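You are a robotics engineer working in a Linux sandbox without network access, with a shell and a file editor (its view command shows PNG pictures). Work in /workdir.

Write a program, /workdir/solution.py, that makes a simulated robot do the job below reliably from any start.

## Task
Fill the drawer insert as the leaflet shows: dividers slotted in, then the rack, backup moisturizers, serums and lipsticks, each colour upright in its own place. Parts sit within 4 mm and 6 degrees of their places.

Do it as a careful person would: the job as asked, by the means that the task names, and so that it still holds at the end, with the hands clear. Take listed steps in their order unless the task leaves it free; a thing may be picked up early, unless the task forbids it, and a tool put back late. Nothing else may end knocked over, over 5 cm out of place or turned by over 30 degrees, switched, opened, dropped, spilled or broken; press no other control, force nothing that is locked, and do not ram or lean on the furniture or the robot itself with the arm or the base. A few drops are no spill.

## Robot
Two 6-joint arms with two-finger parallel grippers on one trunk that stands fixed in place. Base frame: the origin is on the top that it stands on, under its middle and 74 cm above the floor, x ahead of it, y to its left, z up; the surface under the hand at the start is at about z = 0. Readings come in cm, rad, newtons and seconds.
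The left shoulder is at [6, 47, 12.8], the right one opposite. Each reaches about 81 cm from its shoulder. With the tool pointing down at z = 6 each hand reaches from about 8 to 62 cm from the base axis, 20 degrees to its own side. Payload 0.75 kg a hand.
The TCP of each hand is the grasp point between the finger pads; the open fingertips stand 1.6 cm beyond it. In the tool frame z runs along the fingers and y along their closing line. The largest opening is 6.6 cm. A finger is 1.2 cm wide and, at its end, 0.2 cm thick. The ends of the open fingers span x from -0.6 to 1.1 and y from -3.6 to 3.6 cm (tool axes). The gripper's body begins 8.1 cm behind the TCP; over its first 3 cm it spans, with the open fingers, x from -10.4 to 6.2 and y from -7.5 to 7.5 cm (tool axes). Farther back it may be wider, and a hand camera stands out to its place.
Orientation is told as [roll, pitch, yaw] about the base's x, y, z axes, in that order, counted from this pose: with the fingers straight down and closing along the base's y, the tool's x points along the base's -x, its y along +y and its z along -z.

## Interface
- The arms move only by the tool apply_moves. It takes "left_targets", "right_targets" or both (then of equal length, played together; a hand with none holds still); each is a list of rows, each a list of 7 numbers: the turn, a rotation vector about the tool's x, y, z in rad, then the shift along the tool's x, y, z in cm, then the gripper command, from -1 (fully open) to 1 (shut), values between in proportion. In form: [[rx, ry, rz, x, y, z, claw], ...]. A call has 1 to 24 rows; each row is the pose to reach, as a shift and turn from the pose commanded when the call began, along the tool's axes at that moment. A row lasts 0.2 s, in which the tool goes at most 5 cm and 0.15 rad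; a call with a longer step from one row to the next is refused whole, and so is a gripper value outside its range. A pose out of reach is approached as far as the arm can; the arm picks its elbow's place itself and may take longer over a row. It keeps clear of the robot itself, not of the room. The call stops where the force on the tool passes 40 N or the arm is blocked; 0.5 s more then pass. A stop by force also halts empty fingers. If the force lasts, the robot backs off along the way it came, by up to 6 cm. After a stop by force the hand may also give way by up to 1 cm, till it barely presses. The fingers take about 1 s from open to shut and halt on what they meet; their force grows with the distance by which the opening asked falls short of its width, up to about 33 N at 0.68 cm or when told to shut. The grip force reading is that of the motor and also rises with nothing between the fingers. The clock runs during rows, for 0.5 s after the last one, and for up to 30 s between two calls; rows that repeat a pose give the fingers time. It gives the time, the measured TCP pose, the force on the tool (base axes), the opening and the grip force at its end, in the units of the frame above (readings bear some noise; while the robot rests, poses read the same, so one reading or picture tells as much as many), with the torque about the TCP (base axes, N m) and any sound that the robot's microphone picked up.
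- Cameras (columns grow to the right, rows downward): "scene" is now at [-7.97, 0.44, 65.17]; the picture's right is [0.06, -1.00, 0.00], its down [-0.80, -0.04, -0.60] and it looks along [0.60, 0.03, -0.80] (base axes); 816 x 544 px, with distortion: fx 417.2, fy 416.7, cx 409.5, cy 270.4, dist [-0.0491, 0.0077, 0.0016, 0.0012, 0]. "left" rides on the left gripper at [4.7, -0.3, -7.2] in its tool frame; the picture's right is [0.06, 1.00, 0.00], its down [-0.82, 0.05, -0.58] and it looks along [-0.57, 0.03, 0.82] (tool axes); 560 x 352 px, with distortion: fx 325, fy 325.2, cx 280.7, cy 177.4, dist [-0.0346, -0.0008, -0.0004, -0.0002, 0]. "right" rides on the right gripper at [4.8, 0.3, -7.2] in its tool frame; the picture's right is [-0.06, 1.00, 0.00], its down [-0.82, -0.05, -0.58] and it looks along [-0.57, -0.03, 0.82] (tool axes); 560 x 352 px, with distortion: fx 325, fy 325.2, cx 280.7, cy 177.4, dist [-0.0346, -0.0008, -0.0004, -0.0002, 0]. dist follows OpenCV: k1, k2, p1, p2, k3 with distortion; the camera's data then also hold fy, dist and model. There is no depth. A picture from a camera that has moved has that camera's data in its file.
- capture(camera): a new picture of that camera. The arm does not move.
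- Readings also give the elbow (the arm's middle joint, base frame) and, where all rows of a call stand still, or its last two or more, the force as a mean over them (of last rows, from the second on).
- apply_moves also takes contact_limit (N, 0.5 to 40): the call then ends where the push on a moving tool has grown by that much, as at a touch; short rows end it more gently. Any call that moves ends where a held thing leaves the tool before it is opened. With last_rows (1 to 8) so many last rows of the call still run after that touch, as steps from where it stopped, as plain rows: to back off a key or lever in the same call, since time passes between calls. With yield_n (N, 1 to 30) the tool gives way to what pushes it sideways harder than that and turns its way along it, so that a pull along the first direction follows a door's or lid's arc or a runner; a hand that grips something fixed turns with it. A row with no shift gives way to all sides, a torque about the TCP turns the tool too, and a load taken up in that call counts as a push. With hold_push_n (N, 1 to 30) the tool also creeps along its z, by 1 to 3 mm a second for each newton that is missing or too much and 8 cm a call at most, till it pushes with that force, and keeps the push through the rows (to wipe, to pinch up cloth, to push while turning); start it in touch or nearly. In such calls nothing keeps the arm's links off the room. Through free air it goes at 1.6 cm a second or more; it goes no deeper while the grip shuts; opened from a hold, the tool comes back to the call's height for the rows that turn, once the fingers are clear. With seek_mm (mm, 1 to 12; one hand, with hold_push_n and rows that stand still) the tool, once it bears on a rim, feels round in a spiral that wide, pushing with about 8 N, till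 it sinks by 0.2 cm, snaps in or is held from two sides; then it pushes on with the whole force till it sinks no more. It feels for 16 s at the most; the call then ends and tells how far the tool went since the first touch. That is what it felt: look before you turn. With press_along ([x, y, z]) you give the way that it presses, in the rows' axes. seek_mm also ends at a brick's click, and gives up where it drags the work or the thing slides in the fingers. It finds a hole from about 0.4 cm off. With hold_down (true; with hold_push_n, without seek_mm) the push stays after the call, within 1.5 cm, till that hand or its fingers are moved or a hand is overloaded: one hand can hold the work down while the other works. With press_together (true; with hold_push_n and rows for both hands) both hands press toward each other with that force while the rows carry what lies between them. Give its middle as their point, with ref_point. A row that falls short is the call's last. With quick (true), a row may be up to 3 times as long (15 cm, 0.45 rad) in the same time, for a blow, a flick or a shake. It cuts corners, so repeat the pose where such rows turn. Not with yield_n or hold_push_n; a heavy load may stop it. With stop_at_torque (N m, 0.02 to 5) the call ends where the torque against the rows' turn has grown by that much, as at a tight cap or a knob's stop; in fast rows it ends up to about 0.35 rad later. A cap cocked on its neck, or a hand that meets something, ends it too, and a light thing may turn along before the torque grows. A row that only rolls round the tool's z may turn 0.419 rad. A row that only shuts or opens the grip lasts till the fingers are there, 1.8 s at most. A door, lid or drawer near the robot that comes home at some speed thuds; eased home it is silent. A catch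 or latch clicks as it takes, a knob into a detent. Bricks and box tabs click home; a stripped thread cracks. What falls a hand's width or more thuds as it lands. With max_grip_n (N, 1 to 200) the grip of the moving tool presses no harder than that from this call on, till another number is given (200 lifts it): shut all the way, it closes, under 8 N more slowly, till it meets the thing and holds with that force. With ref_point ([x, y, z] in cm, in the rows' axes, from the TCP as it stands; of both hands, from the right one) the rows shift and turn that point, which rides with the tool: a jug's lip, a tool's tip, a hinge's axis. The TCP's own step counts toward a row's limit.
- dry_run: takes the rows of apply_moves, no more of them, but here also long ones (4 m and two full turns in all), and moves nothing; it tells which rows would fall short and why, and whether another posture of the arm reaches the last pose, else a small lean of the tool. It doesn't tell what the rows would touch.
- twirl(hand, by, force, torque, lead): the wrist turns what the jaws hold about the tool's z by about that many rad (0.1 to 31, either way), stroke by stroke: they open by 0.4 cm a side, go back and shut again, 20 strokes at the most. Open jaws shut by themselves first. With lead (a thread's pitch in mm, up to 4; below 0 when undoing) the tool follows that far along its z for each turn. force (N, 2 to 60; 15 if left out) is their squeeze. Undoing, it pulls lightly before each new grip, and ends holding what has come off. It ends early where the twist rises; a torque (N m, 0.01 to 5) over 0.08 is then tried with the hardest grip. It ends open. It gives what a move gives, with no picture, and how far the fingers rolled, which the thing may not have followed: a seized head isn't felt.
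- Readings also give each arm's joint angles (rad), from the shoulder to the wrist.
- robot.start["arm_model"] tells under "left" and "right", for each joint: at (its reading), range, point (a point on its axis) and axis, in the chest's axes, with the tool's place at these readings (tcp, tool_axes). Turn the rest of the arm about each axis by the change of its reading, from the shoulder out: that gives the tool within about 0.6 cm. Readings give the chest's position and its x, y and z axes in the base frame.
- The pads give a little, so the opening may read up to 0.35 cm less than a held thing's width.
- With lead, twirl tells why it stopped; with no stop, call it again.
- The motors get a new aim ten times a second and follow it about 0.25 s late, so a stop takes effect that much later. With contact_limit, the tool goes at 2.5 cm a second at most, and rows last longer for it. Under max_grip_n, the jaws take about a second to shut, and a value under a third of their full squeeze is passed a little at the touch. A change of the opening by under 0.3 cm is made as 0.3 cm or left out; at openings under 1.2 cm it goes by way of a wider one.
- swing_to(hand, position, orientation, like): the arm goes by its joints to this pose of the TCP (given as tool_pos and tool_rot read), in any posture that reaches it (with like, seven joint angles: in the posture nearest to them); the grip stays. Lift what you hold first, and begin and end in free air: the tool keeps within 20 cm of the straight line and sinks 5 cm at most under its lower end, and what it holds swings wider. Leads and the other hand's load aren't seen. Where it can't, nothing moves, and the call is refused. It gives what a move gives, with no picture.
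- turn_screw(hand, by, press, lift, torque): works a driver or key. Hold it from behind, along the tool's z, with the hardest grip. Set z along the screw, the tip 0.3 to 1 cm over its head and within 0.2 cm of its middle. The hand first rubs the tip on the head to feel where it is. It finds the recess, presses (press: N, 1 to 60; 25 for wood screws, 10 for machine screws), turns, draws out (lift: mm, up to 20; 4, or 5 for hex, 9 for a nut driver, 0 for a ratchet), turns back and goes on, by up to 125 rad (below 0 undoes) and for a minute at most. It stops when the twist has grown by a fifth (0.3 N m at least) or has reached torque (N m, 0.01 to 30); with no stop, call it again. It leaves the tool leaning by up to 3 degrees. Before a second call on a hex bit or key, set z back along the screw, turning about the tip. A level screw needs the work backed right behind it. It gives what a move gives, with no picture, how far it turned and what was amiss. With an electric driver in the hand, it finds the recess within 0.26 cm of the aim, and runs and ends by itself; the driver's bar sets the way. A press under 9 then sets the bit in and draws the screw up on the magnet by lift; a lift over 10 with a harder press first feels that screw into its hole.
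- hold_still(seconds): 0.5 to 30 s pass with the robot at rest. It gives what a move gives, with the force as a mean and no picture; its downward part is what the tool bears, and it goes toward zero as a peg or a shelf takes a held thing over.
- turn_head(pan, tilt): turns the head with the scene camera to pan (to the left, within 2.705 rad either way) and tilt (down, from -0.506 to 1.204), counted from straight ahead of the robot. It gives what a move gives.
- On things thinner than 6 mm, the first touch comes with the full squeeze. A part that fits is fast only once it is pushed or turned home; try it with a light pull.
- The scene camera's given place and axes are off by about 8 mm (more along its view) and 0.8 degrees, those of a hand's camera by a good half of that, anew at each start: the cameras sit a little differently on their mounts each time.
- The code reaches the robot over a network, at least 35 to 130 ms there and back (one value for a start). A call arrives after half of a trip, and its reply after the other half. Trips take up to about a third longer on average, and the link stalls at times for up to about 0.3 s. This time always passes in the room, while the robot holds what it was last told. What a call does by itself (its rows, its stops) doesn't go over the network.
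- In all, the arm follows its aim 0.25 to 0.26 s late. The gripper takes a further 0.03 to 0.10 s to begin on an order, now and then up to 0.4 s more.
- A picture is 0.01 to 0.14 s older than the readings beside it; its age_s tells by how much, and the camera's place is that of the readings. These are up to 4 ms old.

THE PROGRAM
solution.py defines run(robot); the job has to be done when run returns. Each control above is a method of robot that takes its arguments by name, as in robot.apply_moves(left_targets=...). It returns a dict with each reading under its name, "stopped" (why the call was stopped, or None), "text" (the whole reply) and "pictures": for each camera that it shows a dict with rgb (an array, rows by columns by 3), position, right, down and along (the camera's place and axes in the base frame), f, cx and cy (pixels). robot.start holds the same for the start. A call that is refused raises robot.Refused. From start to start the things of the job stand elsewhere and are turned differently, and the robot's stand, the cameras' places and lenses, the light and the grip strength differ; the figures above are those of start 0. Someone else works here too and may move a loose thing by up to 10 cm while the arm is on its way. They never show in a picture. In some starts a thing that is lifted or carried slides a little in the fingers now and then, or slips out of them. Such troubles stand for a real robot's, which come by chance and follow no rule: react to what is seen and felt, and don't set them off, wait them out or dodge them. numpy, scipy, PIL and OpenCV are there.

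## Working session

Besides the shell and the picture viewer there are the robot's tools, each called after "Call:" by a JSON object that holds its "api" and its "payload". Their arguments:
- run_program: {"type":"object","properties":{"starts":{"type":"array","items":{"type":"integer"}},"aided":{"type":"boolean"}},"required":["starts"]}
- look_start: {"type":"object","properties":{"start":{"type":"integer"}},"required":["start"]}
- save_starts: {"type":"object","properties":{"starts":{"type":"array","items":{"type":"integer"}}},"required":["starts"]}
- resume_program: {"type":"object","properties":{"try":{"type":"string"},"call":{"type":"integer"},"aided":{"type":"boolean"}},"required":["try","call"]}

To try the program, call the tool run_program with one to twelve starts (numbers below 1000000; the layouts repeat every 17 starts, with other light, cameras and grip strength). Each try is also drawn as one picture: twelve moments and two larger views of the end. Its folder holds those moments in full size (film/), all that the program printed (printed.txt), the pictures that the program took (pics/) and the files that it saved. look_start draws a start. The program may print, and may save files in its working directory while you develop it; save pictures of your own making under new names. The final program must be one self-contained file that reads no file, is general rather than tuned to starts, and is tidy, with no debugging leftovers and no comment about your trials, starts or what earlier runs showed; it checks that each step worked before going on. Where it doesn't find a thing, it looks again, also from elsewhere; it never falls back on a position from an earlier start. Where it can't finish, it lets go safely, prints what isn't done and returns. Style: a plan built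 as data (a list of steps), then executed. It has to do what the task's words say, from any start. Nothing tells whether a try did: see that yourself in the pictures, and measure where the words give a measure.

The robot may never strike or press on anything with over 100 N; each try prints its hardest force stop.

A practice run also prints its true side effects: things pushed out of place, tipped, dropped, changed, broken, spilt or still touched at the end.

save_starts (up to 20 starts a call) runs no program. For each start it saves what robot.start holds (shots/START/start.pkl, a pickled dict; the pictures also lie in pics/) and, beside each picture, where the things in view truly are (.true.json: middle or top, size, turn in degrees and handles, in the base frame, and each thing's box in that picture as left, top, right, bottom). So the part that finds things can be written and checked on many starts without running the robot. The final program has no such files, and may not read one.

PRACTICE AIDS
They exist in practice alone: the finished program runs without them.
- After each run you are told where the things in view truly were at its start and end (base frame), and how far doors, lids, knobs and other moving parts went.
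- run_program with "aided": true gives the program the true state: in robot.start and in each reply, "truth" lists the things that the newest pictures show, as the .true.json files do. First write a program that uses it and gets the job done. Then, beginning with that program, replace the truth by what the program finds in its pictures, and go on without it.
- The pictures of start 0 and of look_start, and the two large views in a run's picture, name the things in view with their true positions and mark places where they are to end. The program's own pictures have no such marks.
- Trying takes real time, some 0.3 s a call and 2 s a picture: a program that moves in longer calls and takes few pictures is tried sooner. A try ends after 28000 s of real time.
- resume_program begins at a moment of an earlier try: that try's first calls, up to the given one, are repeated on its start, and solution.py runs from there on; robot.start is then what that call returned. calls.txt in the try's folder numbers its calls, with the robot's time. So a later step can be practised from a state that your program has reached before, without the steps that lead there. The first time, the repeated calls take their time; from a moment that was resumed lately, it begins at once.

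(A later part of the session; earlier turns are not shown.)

```bash
cd /workdir; cat src/h_world.py src/i_motion.py
```

```text
# ----------------------------------------------------------------------------
# The world as the robot believes it to be
# ----------------------------------------------------------------------------

HEAD_DOUBT = spread(0.9, 0.013)
SHOT_DOUBT = spread(0.025, 0.001)
SHOTS_KEPT, SEARCH_ROUNDS = 20, 4
# The support of a thing's edges below which it is taken not to be there, and above which it surely is.
LEAST_SUPPORT, GOOD_SUPPORT = 0.33, 0.5

Match = namedtuple('Match', 'sound merit support T beliefs')


class Thing(Frame):
    def __init__(self, beliefs, name, kind):
        super().__init__(beliefs, shape=KINDS[kind].build(name))
        self.name, self.kind, self.found, self.placed = name, kind, False, None
        self.doubted, self.least_support = False, LEAST_SUPPORT

    @property
    def middle(self):
        return apply(self.T, self.shape.middle)

    def put(self, T):
        """Takes another pose, with the same doubt."""
        self.local = squared(self.local @ inverse(self.T) @ T)


class World:
    def __init__(self, robot):
        self.robot, self.beliefs, self.random = robot, Beliefs(), np.random.default_rng(0)
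        self.arms = {side: Arm(robot, self.beliefs, side) for side in SHOULDERS}
        self.things = {name: Thing(self.beliefs, name, kind) for name, kind in INVENTORY}
        self.mat, self.insert, self.rack = (self.things[name] for name in ('mat', 'insert', 'rack'))
        self.head, self.unexplored, self.room = Frame(self.beliefs), True, pose((36.0, 0.0, 0.0))
        self.shots, self.barred = [Frame(self.beliefs) for _ in range(SHOTS_KEPT)], []

    def forget(self, beliefs):
        self.beliefs.restore(beliefs)
        for thing in self.things.values():
            thing.found = thing.doubted = False

    def other(self, arm):
        return next(other for other in self.arms.values() if other is not arm)

    def known(self, without=()):
        return [thing for thing in self.things.values() if thing.found and thing not in without]

    def resting(self, without=()):
        return self.known([self.mat, *without, *(arm.load for arm in self.arms.values())])

    def of_kind(self, kind):
        return [thing for thing in self.things.values() if thing.kind == kind]

    def skins(self, without=()):
        """Points all over the things that rest on the table or the mat."""
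        return np.concatenate([apply(t.T, t.shape.skin(0.25)) for t in self.resting(without)] + [[(0.0, 0.0, -9.0)]])

    def ground(self, xy):
        """The height of the table, the mat or the insert's floor at these places."""
        level = np.zeros(len(xy))
        for thing, half, height in ((self.mat, MAT_HALF, MAT_HEIGHT), (self.insert, INNER, FLOOR)):
            if thing.found:
                T = thing.T
                level[np.all(np.abs((xy - T[:2, 3]) @ T[:2, :2]) < half, 1)] = T[2, 3] + height
        return level

    @property
    def wall(self):
        return self.room[1, 3] + WALL

    def fixtures(self):
        return [Placed(shape, self.room) for shape in FURNITURE] + [Placed(shape, pose()) for shape in FEET]

    def aim_head(self, pan, tilt):
        self.robot.turn_head(pan=pan, tilt=tilt)
        self.robot.hold_still(seconds=0.5)
        self.head.reset(told_pose(self.robot.capture(camera='scene')['pictures']['scene']), HEAD_DOUBT)

    def look(self, *cameras):
        views = []
        for camera in cameras:
            picture = self.robot.capture(camera=camera)['pictures'][camera]
            note('PIC', camera, '-')  #DBG
            self.shots.append(self.shots.pop(0))
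            self.shots[-1].reset(pose(), SHOT_DOUBT, self.arms[camera].camera if camera in self.arms else self.head)
            views.append(View(picture, self.shots[-1], camera, {side: (arm.q, arm.gap) for side, arm in self.arms.items()}))
        return views

    def scene(self, view, without=()):
        """The placed shapes that a view shows: the things first."""
        shapes = [Placed(thing.shape, thing.T) for thing in self.known(without)]
        shapes += [Placed(TABLE, self.room)] + self.fixtures()
        for side, (q, gap) in view.postures.items():
            arm = self.arms[side]
            tool = view.T @ inverse(arm.camera.local) if side == view.camera else arm.tool_at(q)
            shapes += arm_parts(side, q + arm.joints.local, tool, gap)
        return shapes

    def fit(self, views, things, rounds=3, tries=1):
        """Fits things to views; of several tries the best is kept."""
        pairs, before, results = list(product(views, things)), self.beliefs.save(), []
        for seed in range(tries):
            self.beliefs.restore(before)
            fit = Fit(self.beliefs, pairs, self.scene, rounds, seed)
            results.append((fit.support()[0], fit, self.beliefs.save()))
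        _, fit, after = max(results, key=lambda result: result[0])
        self.beliefs.restore(after)
        return fit

    def weigh(self, views, thing, others, guesses):
        """Fits a thing from each guess (pose, doubt) and keeps the first, unless another is clearly better.

        Returns the support of its edges."""
        before, results = self.beliefs.save(), []
        for T, doubt in guesses:
            self.beliefs.restore(before)
            thing.put(T)
            thing.loosen(doubt)
            fit = self.fit(views, dict.fromkeys([thing, *others]))
            support, count = fit.support(thing)
            note('WATCH', thing.name, '/'.join('%.2f(%d)' % fit.support(thing, v) for v in views), 'all %.2f' % fit.support()[0], 'moved', norm(fit.moved))  #DBG
            results.append(((support - 0.3 - 0.03 * bool(results)) * count, support, self.beliefs.save()))
        _, support, after = max(results, key=lambda result: result[0])
        self.beliefs.restore(after if support > 0.7 * LEAST_SUPPORT else before)
        return support

    def support(self, views, thing, step=3.0):
        """For points on a thing's visible edges, how well the views bear them out where the thing is believed to be."""
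        each = [np.zeros(0)]
        for edges in (Edges(view, thing, self.scene(view), step) for view in views):
            if len(edges):
                edges.search(4)
                each.append(edges.support())
        return np.concatenate(each)

    def review(self, views):
        """Raises Trouble if a loose thing is in plain sight but not where it is believed to be."""
        for thing in self.resting():
            each = [] if thing.placed or thing.kind in HOLDERS else self.support(views, thing)
            if len(each) >= 20 and each.mean() < thing.least_support:
                note('ASTRAY', thing.name, each.mean(), len(each))  #DBG
                thing.doubted, thing.least_support = True, 0.6 * each.mean()
        if any(thing.doubted for thing in self.things.values()):
            raise Trouble('not in sight where it was: ' + ', '.join(t.name for t in self.things.values() if t.doubted))

    def check_way_round(self, thing, views):
        """Turns a thing end for end, if its edges fit better so."""
        as_it_is, merits = thing.local, []
        choices = [as_it_is, as_it_is @ pose(R=rot_z(np.pi))]
        for thing.local in choices:
            merits.append(np.sum(self.support(views, thing, 1.0) - 0.45))
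        note('SEARCH', 'WAY', thing.name, np.round(merits, 1))  #DBG
        thing.local = choices[int(np.argmax(merits))]

    def _rest_doubt(self, thing, T, propped):
        """How far a thing may be from a guess: if it lies level, or if it is propped up."""
        corners, size = apply(T, thing.shape.skin(2.0))[:, :2], thing.shape.radius
        yaw, tilt = min(0.25, 0.8 / size), min(0.25, 0.4 * (1 + propped) / size)
        if propped or np.ptp(self.ground(np.r_[corners + 0.4, corners - 0.4])) > 0.1:
            doubt = spread(0.4, (tilt, tilt, yaw))
        else:
            doubt = spread((0.4, 0.4, 0.03), (0.004, 0.004, yaw))
        if thing.kind == 'rack' and not propped:
            doubt[:3, :3] += np.outer(T[:3, 0], T[:3, 0]) * (0.3 * HOLE_PITCH) ** 2
        return doubt

    def fit_mat(self, views, T):
        """The mat's edges are rounded, so they aren't allowed to correct the cameras."""
        before, self.mat.found = self.beliefs.save(), True
        self.mat.reset(T, spread((0.8, 2.5, 0.0), (0.0, 0.0, 0.02)))
        support = self.fit(views, [self.mat], 4).support()[0]
        T = self.mat.T
        self.beliefs.restore(before)
        self.mat.reset(T, spread(0.0, 0.0))
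        self.mat.found, self.room = support > 0.15, pose(T[:3, 3])
        note('SEARCH', 'mat', T[:2, 3], support)  #DBG

    def _search_holder(self, holder, views, evidences):
        """A holder is easiest to find together with its dividers, as long as none has been taken out."""
        filled = not any(thing.placed for thing in self.of_kind(HOLDERS[holder.kind].holds))
        bare, holder.shape = holder.shape, holder_shape(HOLDERS[holder.kind], filled)
        self._search(holder, views, evidences)
        holder.shape = bare

    def _free_slots(self, thing):
        slots = [self.things[name].T @ pose((0, y, 0)) for name, holder in HOLDERS.items()
                 if holder.holds == thing.kind and self.things[name].found for y in holder.slots]
        return [T for T in slots if all(norm(other.T[:3, 3] - T[:3, 3]) > 1.5 for other in self.of_kind(thing.kind) if other.found)]

    def _search(self, thing, views, evidences):
        """Looks for one thing. Of the likely poses, the one whose colours and edges fit best is taken."""
        search = Search(thing.shape, KINDS[thing.kind], evidences, self.ground, self.random)
        before, results, taken = self.beliefs.save(), [], cKDTree(self.skins([thing]))

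        def attempt(T, propped=False, expected=False):
            self.beliefs.restore(before)
            doubt = self._rest_doubt(thing, T, propped)
            thing.reset(T, doubt)
            support, count = self.fit(views, [thing], tries=3 if thing in (self.insert, self.rack) else 1).support()
            thing.unpin(T, doubt)
            gain, area = search.score(thing.T)
            if np.mean(taken.query(apply(thing.T, thing.shape.skin(1.0)), distance_upper_bound=0.4)[0] < 0.4) > 0.4:
                support = gain = 0.0
            elif expected and norm(offset(thing.T, T)[:3]) < 0.8:
                gain = max(gain, 0.2 * area)
            rate = gain / max(area, 1.0)
            merit = 0.3 * gain + (support - 0.3) * count * np.clip(0.4 + 3 * rate, 0.2, 1.0)
            sound = count >= 12 and rate > 0.02 and support + 0.25 * min(rate, 1.0) > 0.6 or count >= 100 and support > 0.75
            note('ATTEMPT', thing.name, apply(T, thing.shape.middle), thing.middle, thing.T[2, 2], heading(thing.T[:3, 0] + thing.T[:3, 2]), support, count, rate, merit)  #DBG
            results.append(Match(sound, merit - propped * (0.04 * abs(merit) + 6), support, thing.T, self.beliefs.save()))
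            results.sort(key=lambda match: -match.merit - 6 * match.sound)

        thing.found = True
        for T in self._free_slots(thing):
            attempt(T, expected=True)
        for _ in range(SEARCH_ROUNDS):
            least = 0.5 * search.score(search.poses[0])[0]
            likely = search.poses[:1] + [T for T in search.poses[1:4] if search.score(T)[0] >= least]
            for T in likely:
                attempt(T)
            for T in search.twins(results[0].T):
                attempt(T)
            if least <= 0 or results[0].sound and results[0].support > GOOD_SUPPORT:
                break
            search.dismiss(likely)
        T = results[0].T
        if thing is self.insert:
            results.clear()
        if not results or results[0].support < 0.55:
            attempt(T, propped=True)
        best = results[0]
        thing.found, thing.doubted = best.sound, best.sound and best.support < GOOD_SUPPORT
        self.beliefs.restore(best.beliefs if thing.found else before)
        note('SEARCH', thing.name, thing.found, thing.middle, f'tilt {np.degrees(angle_between(thing.T[:3, 2], UP)):.0f} sup {best.support:.2f}', np.round([r[1] for r in results]))  #DBG

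    def find(self, things, views):
        """Looks for things all over the table. Returns those that weren't found."""
        for thing in things:
            thing.found, thing.placed, thing.least_support = False, None, LEAST_SUPPORT
        evidences = None
        for thing in things:
            evidences = evidences or [Evidence(view, self.scene(view)) for view in views]
            if thing is self.mat:
                self.fit_mat(views, Search(thing.shape, KINDS['mat'], evidences, self.ground, self.random).poses[0])
            elif thing.kind in HOLDERS:
                self._search_holder(thing, views, evidences)
            else:
                self._search(thing, views, evidences)
            if thing in (self.mat, self.insert):
                evidences = None
            elif thing.found:
                for evidence in evidences:
                    evidence.add(Placed(thing.shape, thing.T))
        return [thing for thing in things if not thing.found]
# ----------------------------------------------------------------------------
# Getting about without touching anything
# ----------------------------------------------------------------------------

TALLEST = 11.0
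ARM_GAP = 3.5
WRIST_REACH = 59.3
ELBOW_ROOM = 5.0


class Obstacles:
    """Distances from points to the things that stand around. Where one is missing, it may be anywhere."""

    def __init__(self, world, without=()):
        points = world.skins(without)
        self.world, self.tree, self.top = world, cKDTree(points), points[:, 2].max()
        self.fixed = cKDTree(np.concatenate([apply(T, shape.skin(1.0)) for shape, T in world.fixtures()]))

    def clearance(self, points, most=2.5):
        near = points[points[:, 2] < self.top + most]
        return min(self.tree.query(near, distance_upper_bound=most)[0].min(initial=most),
                   self.fixture_clearance(points, most + 0.3) - 0.3, self.world.wall - points[:, 1].max())

    def fixture_clearance(self, points, most):
        return float(min(most, self.fixed.query(points, distance_upper_bound=most)[0].min()))

    def headroom(self, points):
        """How far the points are above the ground, or above all that may stand there unseen."""
        if self.world.unexplored:
            return float(points[:, 2].min() - TALLEST)
        low = points[points[:, 2] < points[:, 2].min() + 2.0]
        return float(np.min(low[:, 2] - self.world.ground(low[:, :2])))


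def elbow_excess(world, arm, q):
    """By how much the upper arm leans back too far towards the wall."""
    room = world.wall - ELBOW_ROOM - SHOULDERS[arm.side][1]
    return max(0.0, -np.arcsin(min(1.0, room / (UPPER_ARM[2] * max(-np.sin(q[0]), 0.01)))) - q[1])


def off_wall(world, arm, q):
    return q + elbow_excess(world, arm, q) * np.array([0, 1, -1, 0, 0, 0])


def reachable(world, arm, q, margin=0.03):
    return leeway(q) > margin and q[2] < 2.8 and not elbow_excess(world, arm, q)


def raised(arm, q, rise):
    """The joints for the tool that much higher; it gives way towards the shoulder where the reach ends."""
    T = shifted(arm.tool_at(q), rise * UP)
    w = T[:3, 3] - WRIST * T[:3, 2] - SHOULDERS[arm.side]
    reach = max(WRIST_REACH, norm(w - rise * UP))
    excess = max(0.0, np.hypot(w[0], w[1]) - np.sqrt(max(reach ** 2 - w[2] ** 2, 1.0)))
    return np.clip(arm.solve(shifted(T, -excess * unit(w * [1, 1, 0]))), JOINT_LOW, JOINT_HIGH)


def moving_points(arm, q, whole=False):
    """Points on the arm and on what it holds."""
    points = [arm.skin(q, whole=whole)]
    if arm.load is not None:
        points.append(apply(arm.tool_at(q) @ arm.load.local, arm.load.shape.skin(0.6)))
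    return np.concatenate(points)


class Sweep:
    """The room that an arm takes up at some joint readings."""

    def __init__(self, arm, qs):
        self.tree = cKDTree(np.concatenate([moving_points(arm, q, whole=True)[::2] for q in qs]))

    def distance(self, arm, qs):
        """How near the other arm comes to it along a path."""
        return min(self.tree.query(moving_points(arm, q, whole=True)[::3], distance_upper_bound=8.0)[0].min() for q in qs)


def route(world, arm, goal):
    """The lowest clear path to these joints: straight up, across by the joints, and straight down."""
    obstacles = Obstacles(world)

    def room(q):
        points = moving_points(arm, q)
        return min(obstacles.clearance(points), obstacles.headroom(points))

    def climb(q, level):
        rise = level - moving_points(arm, q)[:, 2].min()
        return [q] + [off_wall(world, arm, raised(arm, q, rise * t)) for t in eased(int(rise / 3.0 + 2.0)) if rise > 0.5]

    for level in (0.0, 5.0, 7.5) * (arm.load is not None) + (TALLEST, 13.5, 16.0, 20.0, 25.0, 31.0):
        up, down = climb(arm.q, level), climb(goal, level)
        across = [up[-1]] + [off_wall(world, arm, q) for q in arm.sweep(down[-1], up[-1])]
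        probes = [(a + b) / 2 for a, b in zip(across, across[1:])] + across
        if all(room(q) > 1.8 for q in probes) and all(room(q) > min(room(way[0]) - 0.2, 1.0) for way in (up, down) for q in way):
            return up[1:] + (across if len(up) > 1 else across[1:]) + (down[::-1] if len(down) > 1 else [])
    raise OutOfReach(f'no clear way for the {arm.side} arm')


def travel(world, arm, goal, ahead=()):
    """Takes an arm to these joints. The other one first makes way for that, and for the joints that lie ahead."""
    path = route(world, arm, goal)
    other = world.other(arm)
    if Sweep(other, [other.q]).distance(arm, path + list(ahead)) < ARM_GAP:
        rest(world, other)
    if Sweep(other, [other.q]).distance(arm, path + list(ahead)) < 0.5 * ARM_GAP:
        raise OutOfReach('the arms are in the way of each other')
    if not arm.can_follow(path + list(ahead)):
        raise OutOfReach(f'the {arm.side} arm has no room to get there')
    arm.sag = 0.5 * arm.sag
    arm.follow(path)


def outward(arm, p, lean=0.0, turn=0.0):
    """A tool pose that faces away from the shoulder, with the fingers leaning outward."""
    return pose(p, rot_z(heading(p - SHOULDERS[arm.side]) + turn) @ rot_y(-lean) @ TOOL_DOWN)


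def rest_joints(arm):
    return backward(arm.side, outward(arm, SHOULDERS[arm.side] * [1.0, 0.9, 0.0] + [17.0, 0.0, 28.0]))


def rest(world, arm):
    if norm(arm.q - rest_joints(arm)) > 0.2:
        arm.follow(route(world, arm, rest_joints(arm)))


def viewpoints(world, arm, target, distance, tilt, turn):
    """Joints at which the hand's camera looks at a point, about so far tilted from straight down."""
    obstacles, target = Obstacles(world), np.asarray(target, float)
    for more, share in product((0.0, 0.15, 0.3), (1.0, 0.6)):
        R = outward(arm, target, tilt + more - angle_between(arm.camera.local[:3, 2], UP), turn * share)[:3, :3]
        camera = pose(R=R) @ arm.camera.local
        for reach in distance * np.array([1.0, 1.1, 0.9, 1.2, 1.35]):
            q = arm.solve(pose(target - reach * camera[:3, 2] - camera[:3, 3], R))
            if reachable(world, arm, q, 0.05):
                points = arm.skin(q)
                if obstacles.headroom(points) > 2.0 and obstacles.clearance(points, 4.0) >= 4.0:
                    yield q
```

```bash
cd /workdir; cat src/j_survey.py src/k_a_places.py src/k_grasps.py src/l_a_watching.py
```

```text
# ----------------------------------------------------------------------------
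# Getting to know the arms and the table
# ----------------------------------------------------------------------------

# The head's pan and tilt for one try after another, and the least support that the insert's edges must then get.
HEAD_AIMS = (((0.0, 0.95), 0.62), ((0.1, 0.85), 0.55), ((-0.1, 1.05), 0.4))
ROUGHLY_SEEN = spread(0.25, 0.006)

# Views for the left arm, mirrored for the right one: (distance, tilt, turn) and (x, y) of what is looked at.
INSERT_VIEWS = ((32.0, 0.6, 0.0), (32.0, 0.7, 0.7), (34.0, 0.85, -0.5))
TABLE_VIEWS = (((42.0, 22.0), (32.0, 0.6, -0.7)), ((36.0, 40.0), (36.0, 0.3, 0.3)), ((20.0, 14.0), (36.0, 0.5, 0.0)))
FURTHER_VIEWS = (((40.0, 46.0), (30.0, 0.25, -0.8)), ((26.0, 30.0), (30.0, 0.2, 1.0)), ((14.0, 24.0), (30.0, 0.3, 0.0)),
                 ((46.0, 14.0), (30.0, 0.3, 0.3)))
CLOSE_VIEWS = ((24.0, 0.3, 0.6), (26.0, 0.6, -0.6))
INSPECTION_VIEW = (32.0, 0.6, -0.6)


def nearby(world, thing):
    return [t for t in world.known([world.mat]) if norm(t.middle - thing.middle) < 4.0 + t.shape.radius]


def look_from(world, arm, target, how):
    """Takes a picture of a point with the hand's camera, if the arm can."""
    distance, tilt, turn = how
    for q in islice(viewpoints(world, arm, target, distance, tilt, turn * arm.sign), 3):
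        try:
            travel(world, arm, q)
        except OutOfReach:
            continue
        return world.look(arm.side)
    return []


def look_around(world, arm, stations):
    views = []
    for (x, y), how in stations:
        views += look_from(world, arm, (x, y * arm.sign, 2.0), how)
    rest(world, arm)
    return views


def free_arms(world):
    return [arm for arm in world.arms.values() if arm.load is None]


def look_closely(world, point):
    """Pictures of a point from several sides, by the nearest free hand that can take them."""
    for arm in sorted(free_arms(world), key=lambda arm: norm(SHOULDERS[arm.side] - point)):
        views = [view for how in CLOSE_VIEWS for view in look_from(world, arm, point, how)]
        if views:
            return views
    return []


def look_over(world):
    """A picture from the head with both arms out of the way."""
    for arm in world.arms.values():
        rest(world, arm)
    return world.look('scene')


def confirm(world, thing, views):
    """Fits a thing to close views. Tells whether it is about where it was believed to be."""
    guesses = [(thing.T, spread(0.15, 0.01)), (thing.T, spread((0.6, 0.6, 0.2), min(0.1, 0.6 / thing.shape.radius)))]
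    there = world.weigh(views, thing, nearby(world, thing), guesses) > GOOD_SUPPORT
    if there and KINDS[thing.kind].turns == 1 and not thing.placed:
        world.check_way_round(thing, views)
    return there


def search(world, things):
    """Looks for things: where they were, then where the head seems to see them, and then all around."""
    views = []
    for thing in things:
        if thing.found:
            views = look_closely(world, thing.middle)
            thing.found = bool(views) and confirm(world, thing, views)
    for stations in ((), TABLE_VIEWS, FURTHER_VIEWS):
        missing = [thing for thing in things if not thing.found]
        if missing:
            world.unexplored = True
            around = [view for arm in free_arms(world) for view in look_around(world, arm, stations)]
            world.find(missing, (around or views) + look_over(world))
            for thing in world.known():
                if thing in missing:
                    views = look_closely(world, thing.middle) + world.look('scene')
                    if not confirm(world, thing, views):
                        world.find([thing], views)
    world.unexplored = not all(thing.found for thing in world.things.values())
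    for thing in things:
        thing.doubted = False


def calibrate(world, arm):
    """Learns where the camera sits on the hand from the fingers, and where the arm truly is from the insert."""
    seen = []
    for how in INSERT_VIEWS:
        views = look_from(world, arm, world.insert.middle + SHOULDERS[arm.side] * [0.0, 0.1, 0.0], how)
        if views and not seen:
            for gap in (4.3, 2.3, FULL_GAP):
                arm.set_gap(gap)
                views = world.look(arm.side)
                fit = world.fit(views, arm.fingers.values())
                note('FINGERS', arm.side, fit.support())  #DBG
        if views:
            fit = world.fit(views, [world.insert], 4, 3 if seen else 12)
            note('SEARCH', 'CALIBRATE', arm.side, *fit.support(), norm(fit.moved), arm.joints.local)  #DBG
            seen += views
    return seen


def level_insert(world):
    """Takes in that the insert lies flat on the mat, unless it is seen to be propped up."""
    insert = world.insert
    flat = pose(np.r_[insert.T[:2, 3], MAT_HEIGHT], rot_z(heading(insert.T[:3, 0])))
    miss = offset(flat, insert.T)[2:5]
    note('SEARCH', 'LEVEL', miss, np.sqrt(np.diag(world.beliefs.doubt(insert))[2:5]))  #DBG
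    if norm(miss[1:]) < 0.02:
        world.beliefs.observe(insert.jacobian()[2:5], miss, np.diag([0.04, 0.003, 0.003]) ** 2)


def take_bearings(world):
    """Finds the insert and calibrates the arms, afresh with another aim of the head if the pictures disagree.

    Returns the hands' views of the insert, and those of the table."""
    blank = world.beliefs.save()
    for (pan, tilt), least in HEAD_AIMS:
        world.forget(blank)
        world.aim_head(pan, tilt)
        if not world.find([world.mat, world.insert], look_over(world)):
            world.insert.loosen(ROUGHLY_SEEN)
            close, views = [], []
            for arm in world.arms.values():
                close += calibrate(world, arm)
                views += look_around(world, arm, TABLE_VIEWS)
            world.check_way_round(world.insert, close)
            note('SEARCH', 'BEARINGS', np.array([world.support([view], world.insert).mean() for view in close]), world.support(close, world.insert).mean())  #DBG
            if close and world.support(close, world.insert).mean() > least:
                return close, views
    raise Trouble('the insert on its mat is not to be seen')


def survey(world):
    close, views = take_bearings(world)
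    level_insert(world)
    views += world.look('scene')
    world.fit(views, [world.insert], tries=3)
    world.fit_mat(views, world.mat.T)
    world.find([thing for thing in world.things.values() if not thing.found], views)
    for thing in world.known():
        if thing.kind.endswith('divider'):
            world.fit(close, [thing])
        if thing.kind == 'short divider':
            world.check_way_round(thing, close + views)
    checkpoint(world, 'survey')  #DBG
    search(world, [thing for thing in world.things.values() if thing.doubted or not thing.found])
# ----------------------------------------------------------------------------
# Where the leaflet puts the parts
# ----------------------------------------------------------------------------

CELLS = (10.65, 3.55, -3.55, -10.65)
LONG_ROWS, SHORT_ROW, JAR_ROW, SERUM_ROW, RACK_ROW = (2.81, -3.18), 2.74, 6.25, -0.16, -6.85
ACROSS = rot_z(np.pi / 2)


class Place(namedtuple('Place', 'base seat entry')):
    """A thing's pose in the frame of a base, and the height above it at which the thing first meets walls."""

    def at(self, rise):
        return self.base.T @ shifted(self.seat, rise * UP)


def in_insert(world, x, y, R=None):
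    return Place(world.insert, pose((x, y, SEAT), R), RIM - SEAT)


def in_rack(world, hole):
    return Place(world.rack, pose((hole * HOLE_PITCH, 0.0, HOLE_FLOOR)), RACK_HEIGHT - HOLE_FLOOR)


def in_holder(world, kind):
    """The slots for a divider: in both bars of its own holder, and for a short one also in either bar of the long holder."""
    places = []
    for name, holder in HOLDERS.items():
        if world.things[name].found and (kind == holder.holds or kind == 'short divider'):
            middles = (0.0,) if kind == holder.holds else (holder.bars, -holder.bars)
            places += [Place(world.things[name], pose((x, y, 0.0), rot_z(yaw)), HOLDER_HEIGHT)
                       for x, y, yaw in product(middles, holder.slots, (0.0, np.pi)[:3 - KINDS[kind].turns])]
    return places


def on_mat(world, T):
    return Place(world.mat, inverse(world.mat.T) @ T, 0.0)


def is_free(world, thing, place):
    return cKDTree(world.skins([thing, place.base])).query(apply(place.at(0.0), thing.shape.skin(0.6)), distance_upper_bound=1.0)[0].min() > 0.6
# ----------------------------------------------------------------------------
# Choosing an arm and a grasp
# ----------------------------------------------------------------------------

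# The thing's width, the opening to approach with, how far the tips pass a spot, the spots (x, z),
# how far above its seat the thing is let go, and how much a leaning hand hinders fitting it.
Grip = namedtuple('Grip', 'width opening depth spots drop fuss')
GRIPS = {
    'long divider': Grip(2 * DIVIDER_HALF, 1.8, 0.7, [(-1.2, 1.6), (1.2, 1.6)], 0.0, 8.0),
    'short divider': Grip(2 * DIVIDER_HALF, 1.8, 0.7, [(-2.6, 1.7), (-1.9, 1.7), (2.4, 1.7), (3.2, 1.7)], 0.0, 40.0),
    'rack': Grip(2 * RACK_HALF[1], 6.2, 0.6, [(0.0, 3.4), (0.0, 3.6)], 0.6, 0.0),
    'jar': Grip(5.4, FULL_GAP, 0.7, [(0.0, 3.95), (0.0, 4.25)], 0.05, 0.0),
    'serum': Grip(3.58, 5.0, 0.7, [(0.0, 4.1)], 0.0, 0.0),
    'lipstick': Grip(1.84, 3.2, 0.35, [(0.0, 5.2)], 0.1, 0.0),
}
# How far the fingers may lean from a thing's axis. Round things may also be grasped lying, if need be by the foot.
LEANS = np.radians([0, 10, 20, 30, 38, 45])
ROUND_LEANS = np.r_[LEANS, np.radians([52, 60, 90, 110, 125])]
FOOT_SPOT, FOOT_LEANS = (0.0, 1.8), np.radians([110, 125])
STEEPEST_LEAN = 1.06
ROUND_SPINS = 16
LIFT = 4.5
LEAST_CLEARANCE = 0.2
MOVE_COST = 4.0
BARRED_AROUND = np.array([2.0, 2.0, 2.0, 0.45, 0.45, 0.45])

# A hold is a grasp on a thing at one place. T is the thing's pose, turned to whichever of its like sides suits.
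Hold = namedtuple('Hold', 'cost T')
Move = namedtuple('Move', 'cost arm grasp start place')
NO_MOVE = Move(np.inf, None, None, None, None)


@cache
def grasps(thing):
    """Poses of the tool in the thing's frame at which the thing stays clear of the palm."""
    grip, palm = GRIPS[thing.kind], cKDTree(PALM.skin(0.6))
    flips = (0.0, np.pi) if KINDS[thing.kind].turns == 1 else (0.0,)
    ways = list(product(grip.spots, LEANS if KINDS[thing.kind].turns else ROUND_LEANS))
    ways += [(FOOT_SPOT, lean) for lean in FOOT_LEANS if not KINDS[thing.kind].turns]
    poses = [pose((x, 0, z), rot_z(flip) @ rot_y(signed) @ TOOL_DOWN) @ pose(grip.depth * UP - TIP[:3, 3])
             for ((x, z), lean), flip in product(ways, flips) for signed in sorted({-lean, lean})]
    return [G for G in poses if palm.query(apply(inverse(G), thing.shape.skin(0.6)))[0].min() > 0.8]


def like_poses(thing, T):
    """The poses that can't be told from this one. The first pose of a round thing has its y level."""
    turns = KINDS[thing.kind].turns
    if not turns and T[2, 2] < 0.99:
        T = T @ pose(R=rot_z(np.arctan2(T[2, 1], T[2, 0])))
    return [T @ pose(R=rot_z(a)) for a in np.linspace(0, 2 * np.pi, turns or ROUND_SPINS, endpoint=False)]


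class Planner:
    """Finds the cheapest way to bring a thing to a goal, if need be by way of places where it is set down."""

    def __init__(self, world, thing, ignored=()):
        self.world, self.thing, self.obstacles = world, thing, Obstacles(world, [thing, *ignored])
        self.grip, self._holds = GRIPS[thing.kind], {}
        holders = [arm for arm in world.arms.values() if arm.load is thing]
        self.grasps, self.skin = [inverse(thing.local)] if holders else grasps(thing), hand_skin(self.grip.opening)
        self.keys = list(product(holders or world.arms.values(), range(len(self.grasps))))

    def strain(self, arm, tool):
        """How awkward a pose is for an arm."""
        lean = angle_between(tool[:3, 2], -UP)
        if lean > STEEPEST_LEAN or abs(tool[2, 1]) > 0.3:
            return np.inf
        q, above = arm.solve(tool), arm.solve(shifted(tool, LIFT * UP))
        if not (reachable(self.world, arm, q, 0.08) and reachable(self.world, arm, above, 0.05)):
            return np.inf
        if any(other is arm and norm(offset(tool, T) / BARRED_AROUND) < 1 for other, T in self.world.barred):
            return np.inf
        return (lean / 0.6) ** 2 + 8 * max(0.0, 1.0 - above[2]) ** 2 + 8 * max(0.0, 0.3 - leeway(q)) ** 2 + 0.12 * (q[5] ** 2 + q[3] ** 2)

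    def crowding(self, tool):
        """How near the open hand comes to anything else."""
        points = apply(tool, self.skin)
        low = points[points[:, 2] < 4.0]
        heights = np.r_[low[:, 2] - self.world.ground(low[:, :2]), 9.0]
        clearance = self.obstacles.clearance(points, 1.2)
        if min(clearance, heights.min()) < LEAST_CLEARANCE:
            return np.inf
        return 5 * (1.2 - clearance) ** 2 + 0.3 * (5.0 - self.obstacles.fixture_clearance(points[::4], 5.0)) ** 2

    def clears_robot(self, arm, tool):
        """Near its own body, the robot is asked whether the hand may go there."""
        if self.obstacles.fixture_clearance(apply(tool, self.skin[::4]), 6.0) == 6.0:
            return True
        q = arm.solve(tool)
        return arm.can_follow(arm.sweep(raised(arm, q, TALLEST))[::3] + [raised(arm, q, LIFT), q + RUN_UP, q])

    def hold(self, T, key):
        if (T.tobytes(), key) not in self._holds:
            arm, grasp = key[0], self.grasps[key[1]]
            best = Hold(np.inf, None)
            for strain, like in sorted(((self.strain(arm, like @ grasp), like) for like in like_poses(self.thing, T)), key=lambda x: x[0]):
                if strain >= best.cost:
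                    break
                cost = strain + self.crowding(like @ grasp)
                if cost < best.cost and self.clears_robot(arm, like @ grasp):
                    best = Hold(cost, like)
            self._holds[T.tobytes(), key] = best
        return self._holds[T.tobytes(), key]

    def move(self, start, place):
        """The best way to do it with one grasp. A thing in hand has no start."""
        best, goal = NO_MOVE, place.at(self.grip.drop)
        for key in self.keys:
            there, grasp = self.hold(goal, key), self.grasps[key[1]]
            cost = MOVE_COST + there.cost + (place.base is self.world.insert) * self.grip.fuss * angle_between(grasp[:3, 2], -UP) ** 2
            if cost < best.cost:
                here = Hold(0.0, None) if start is None else self.hold(start, key)
                if cost + here.cost < best.cost:
                    turned = place._replace(seat=place.seat @ inverse(goal) @ there.T)
                    best = Move(cost + here.cost, key[0], grasp, here.T, turned)
        return best

    def first_move(self, place):
        """The first move of the cheapest way, with the cost of the whole way."""
        best, onward = self.move(self.thing.T, place), [(0.0, place)]
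        for moves, group in enumerate(stops(self.world, self.thing), 2):
            if best.cost < moves * (MOVE_COST + 0.5):
                break
            group = [(min(cost + self.move(stop.at(0.0), then).cost for cost, then in onward), stop) for stop in group]
            for cost, stop in sorted(group, key=lambda pair: pair[0]):
                if cost + MOVE_COST < best.cost:
                    move = self.move(self.thing.T, stop)
                    best = cheapest([best, move._replace(cost=cost + move.cost)])
                    onward.append((cost, stop))
        note('MOVE', self.thing.name, best.cost, best.arm and (best.arm.side, best.grasp[:3, 3], best.place.at(0)[:3, 3]))  #DBG
        return best


def cheapest(moves):
    return min(moves, key=lambda move: move.cost, default=NO_MOVE)


def free_spots(world, thing, R, count, away_from=None):
    """Poses of a thing, turned so, at level places with room around them, where both arms reach."""
    grid = np.array(list(product(np.arange(13.0, 34.0, 1.5), np.arange(-25.0, 40.0, 1.5))))
    outline = (thing.shape.skin(2.0) - thing.shape.middle) @ R.T
    outline[:, :2] += 0.8 * unit(outline[:, :2])
    points = (grid[:, None] + outline[:, :2]).reshape(-1, 2)
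    levels = world.ground(points).reshape(len(grid), -1)
    others = np.concatenate([world.skins([thing])] + [apply(T, shape.skin(1.0)) for shape, T in world.fixtures()])
    room = cKDTree(others[:, :2]).query(points, distance_upper_bound=6.0)[0].reshape(len(grid), -1).min(1)
    merit = np.minimum(room, 5.0) - 0.08 * np.hypot(grid[:, 0] - 22.0, grid[:, 1])
    merit[(np.ptp(levels, axis=1) > 0.05) | (levels[:, 0] > 1.3 * MAT_HEIGHT) | (room < 0.7)] = -np.inf
    if away_from is not None:
        merit[np.linalg.norm(grid - away_from[:2], axis=1) < 12.0] = -np.inf
    for _ in range(count):
        best = int(np.argmax(merit))
        if merit[best] > -np.inf:
            yield pose(np.r_[grid[best], levels[best, 0] - outline[:, 2].min()], R) @ pose(-thing.shape.middle)
        merit[np.linalg.norm(grid - grid[best], axis=1) < 10.0] = -np.inf


def stops(world, thing, away_from=None):
    """Where a thing may be set down on its way: upright, and before that lying with its foot away from a shoulder."""
    if thing.kind.endswith('divider'):
        yield [place for place in in_holder(world, thing.kind) if is_free(world, thing, place)]
    elif thing.kind == 'rack':
        yield [on_mat(world, T) for T in free_spots(world, thing, ACROSS, 2, away_from)]
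    else:
        yield [on_mat(world, T) for T in free_spots(world, thing, np.eye(3), 3, away_from)]
        lying_down = KINDS[thing.kind].stances[1].R
        yield [on_mat(world, T) for shoulder in SHOULDERS.values()
               for T in free_spots(world, thing, rot_z(heading(shoulder - [22.0, 0.0, 0.0])) @ lying_down, 2, away_from)]
# ----------------------------------------------------------------------------
# Watching the work
# ----------------------------------------------------------------------------

STIRRED = spread((0.12, 0.12, 0.02), (0.002, 0.002, 0.008))
SLID = spread((0.06, 0.01, 0.06), (0.004, 0.015, 0.002))
SLIPPED = spread((0.4, 0.02, 0.6), (0.01, 0.12, 0.005))
WATCH_POSTS = list(product((27.0, 34.0), (0.5, 0.8, 1.1), (-1.2, -0.8, -0.4, 0.0, 0.4)))


def corners(thing):
    """The corners of a thing's underside, or two points of its axis if it is round."""
    if not KINDS[thing.kind].turns:
        return np.array([0 * UP, 0.5 * thing.shape.high[2] * UP])
    return np.array(list(product(*zip(thing.shape.low[:2], thing.shape.high[:2]), [0.0])))


class Lookout:
    """Judges from where the other hand best sees a held thing against the base that it goes into."""

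    def __init__(self, world, worker, tool, base):
        self.world, self.worker, self.watcher = world, worker, world.other(worker)
        self.held, self.base = Placed(worker.load.shape, tool @ worker.load.local), Placed(base.shape, base.T)
        self.scene = [Placed(t.shape, t.T) for t in world.known([worker.load])] + [self.held] + worker.parts(worker.solve(tool))
        self.known = np.linalg.inv(spread(0.3, 0.03)) + self._information(worker.side, tool @ worker.camera.local, self.scene)

    def _information(self, camera, T, scene):
        view, parts = View(self.world.robot.start['pictures'][camera], Placed(None, T)), []
        for placed in (self.held, self.base):
            J = Edges(view, placed, scene, 8.0).slopes()[0] @ lever(placed.T[:3, 3] - self.held.T[:3, 3])
            parts.append(J.T @ J * 30 / (30 + len(J)) + 1e-4 * np.eye(6))
        return parts[0] @ np.linalg.solve(sum(parts), parts[1])

    def doubt(self, q):
        """How uncertain the thing's corners are with the watcher at these joints."""
        scene, camera = self.scene + self.watcher.parts(q), self.watcher.tool_at(q) @ self.watcher.camera.local
        cov = np.linalg.inv(self.known + self._information(self.watcher.side, camera, scene)
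                            + self._information('scene', self.world.head.T, scene))
        levers = [lever(self.held.T[:3, :3] @ corner)[:3] for corner in corners(self.worker.load)]
        return np.sqrt(max(np.trace(L @ cov @ L.T) for L in levers))

    def take_post(self, corridor, enough):
        """Moves the watcher to a better post, clear of the worker's corridor, unless it sees well enough."""
        world, watcher, now = self.world, self.watcher, self.doubt(self.watcher.q)
        note('POST', 'now', now, enough)  #DBG
        if now < enough:
            return
        target, taken = apply(self.held.T, self.held.shape.middle), Sweep(self.worker, corridor)
        posts = [q for distance, tilt, turn in WATCH_POSTS
                 for q in islice(viewpoints(world, watcher, target, distance, tilt, turn * watcher.sign), 1)]
        posts = sorted(((self.doubt(q), q) for q in posts if taken.distance(watcher, [q]) > ARM_GAP), key=lambda post: post[0])
        note('POST', np.array([p[0] for p in posts]))  #DBG
        for doubt, q in posts[:4]:
            if doubt < 0.85 * now:
                path = route(world, watcher, q)
                if Sweep(self.worker, [self.worker.q]).distance(watcher, path) > ARM_GAP:
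                    return watcher.follow(path)
```

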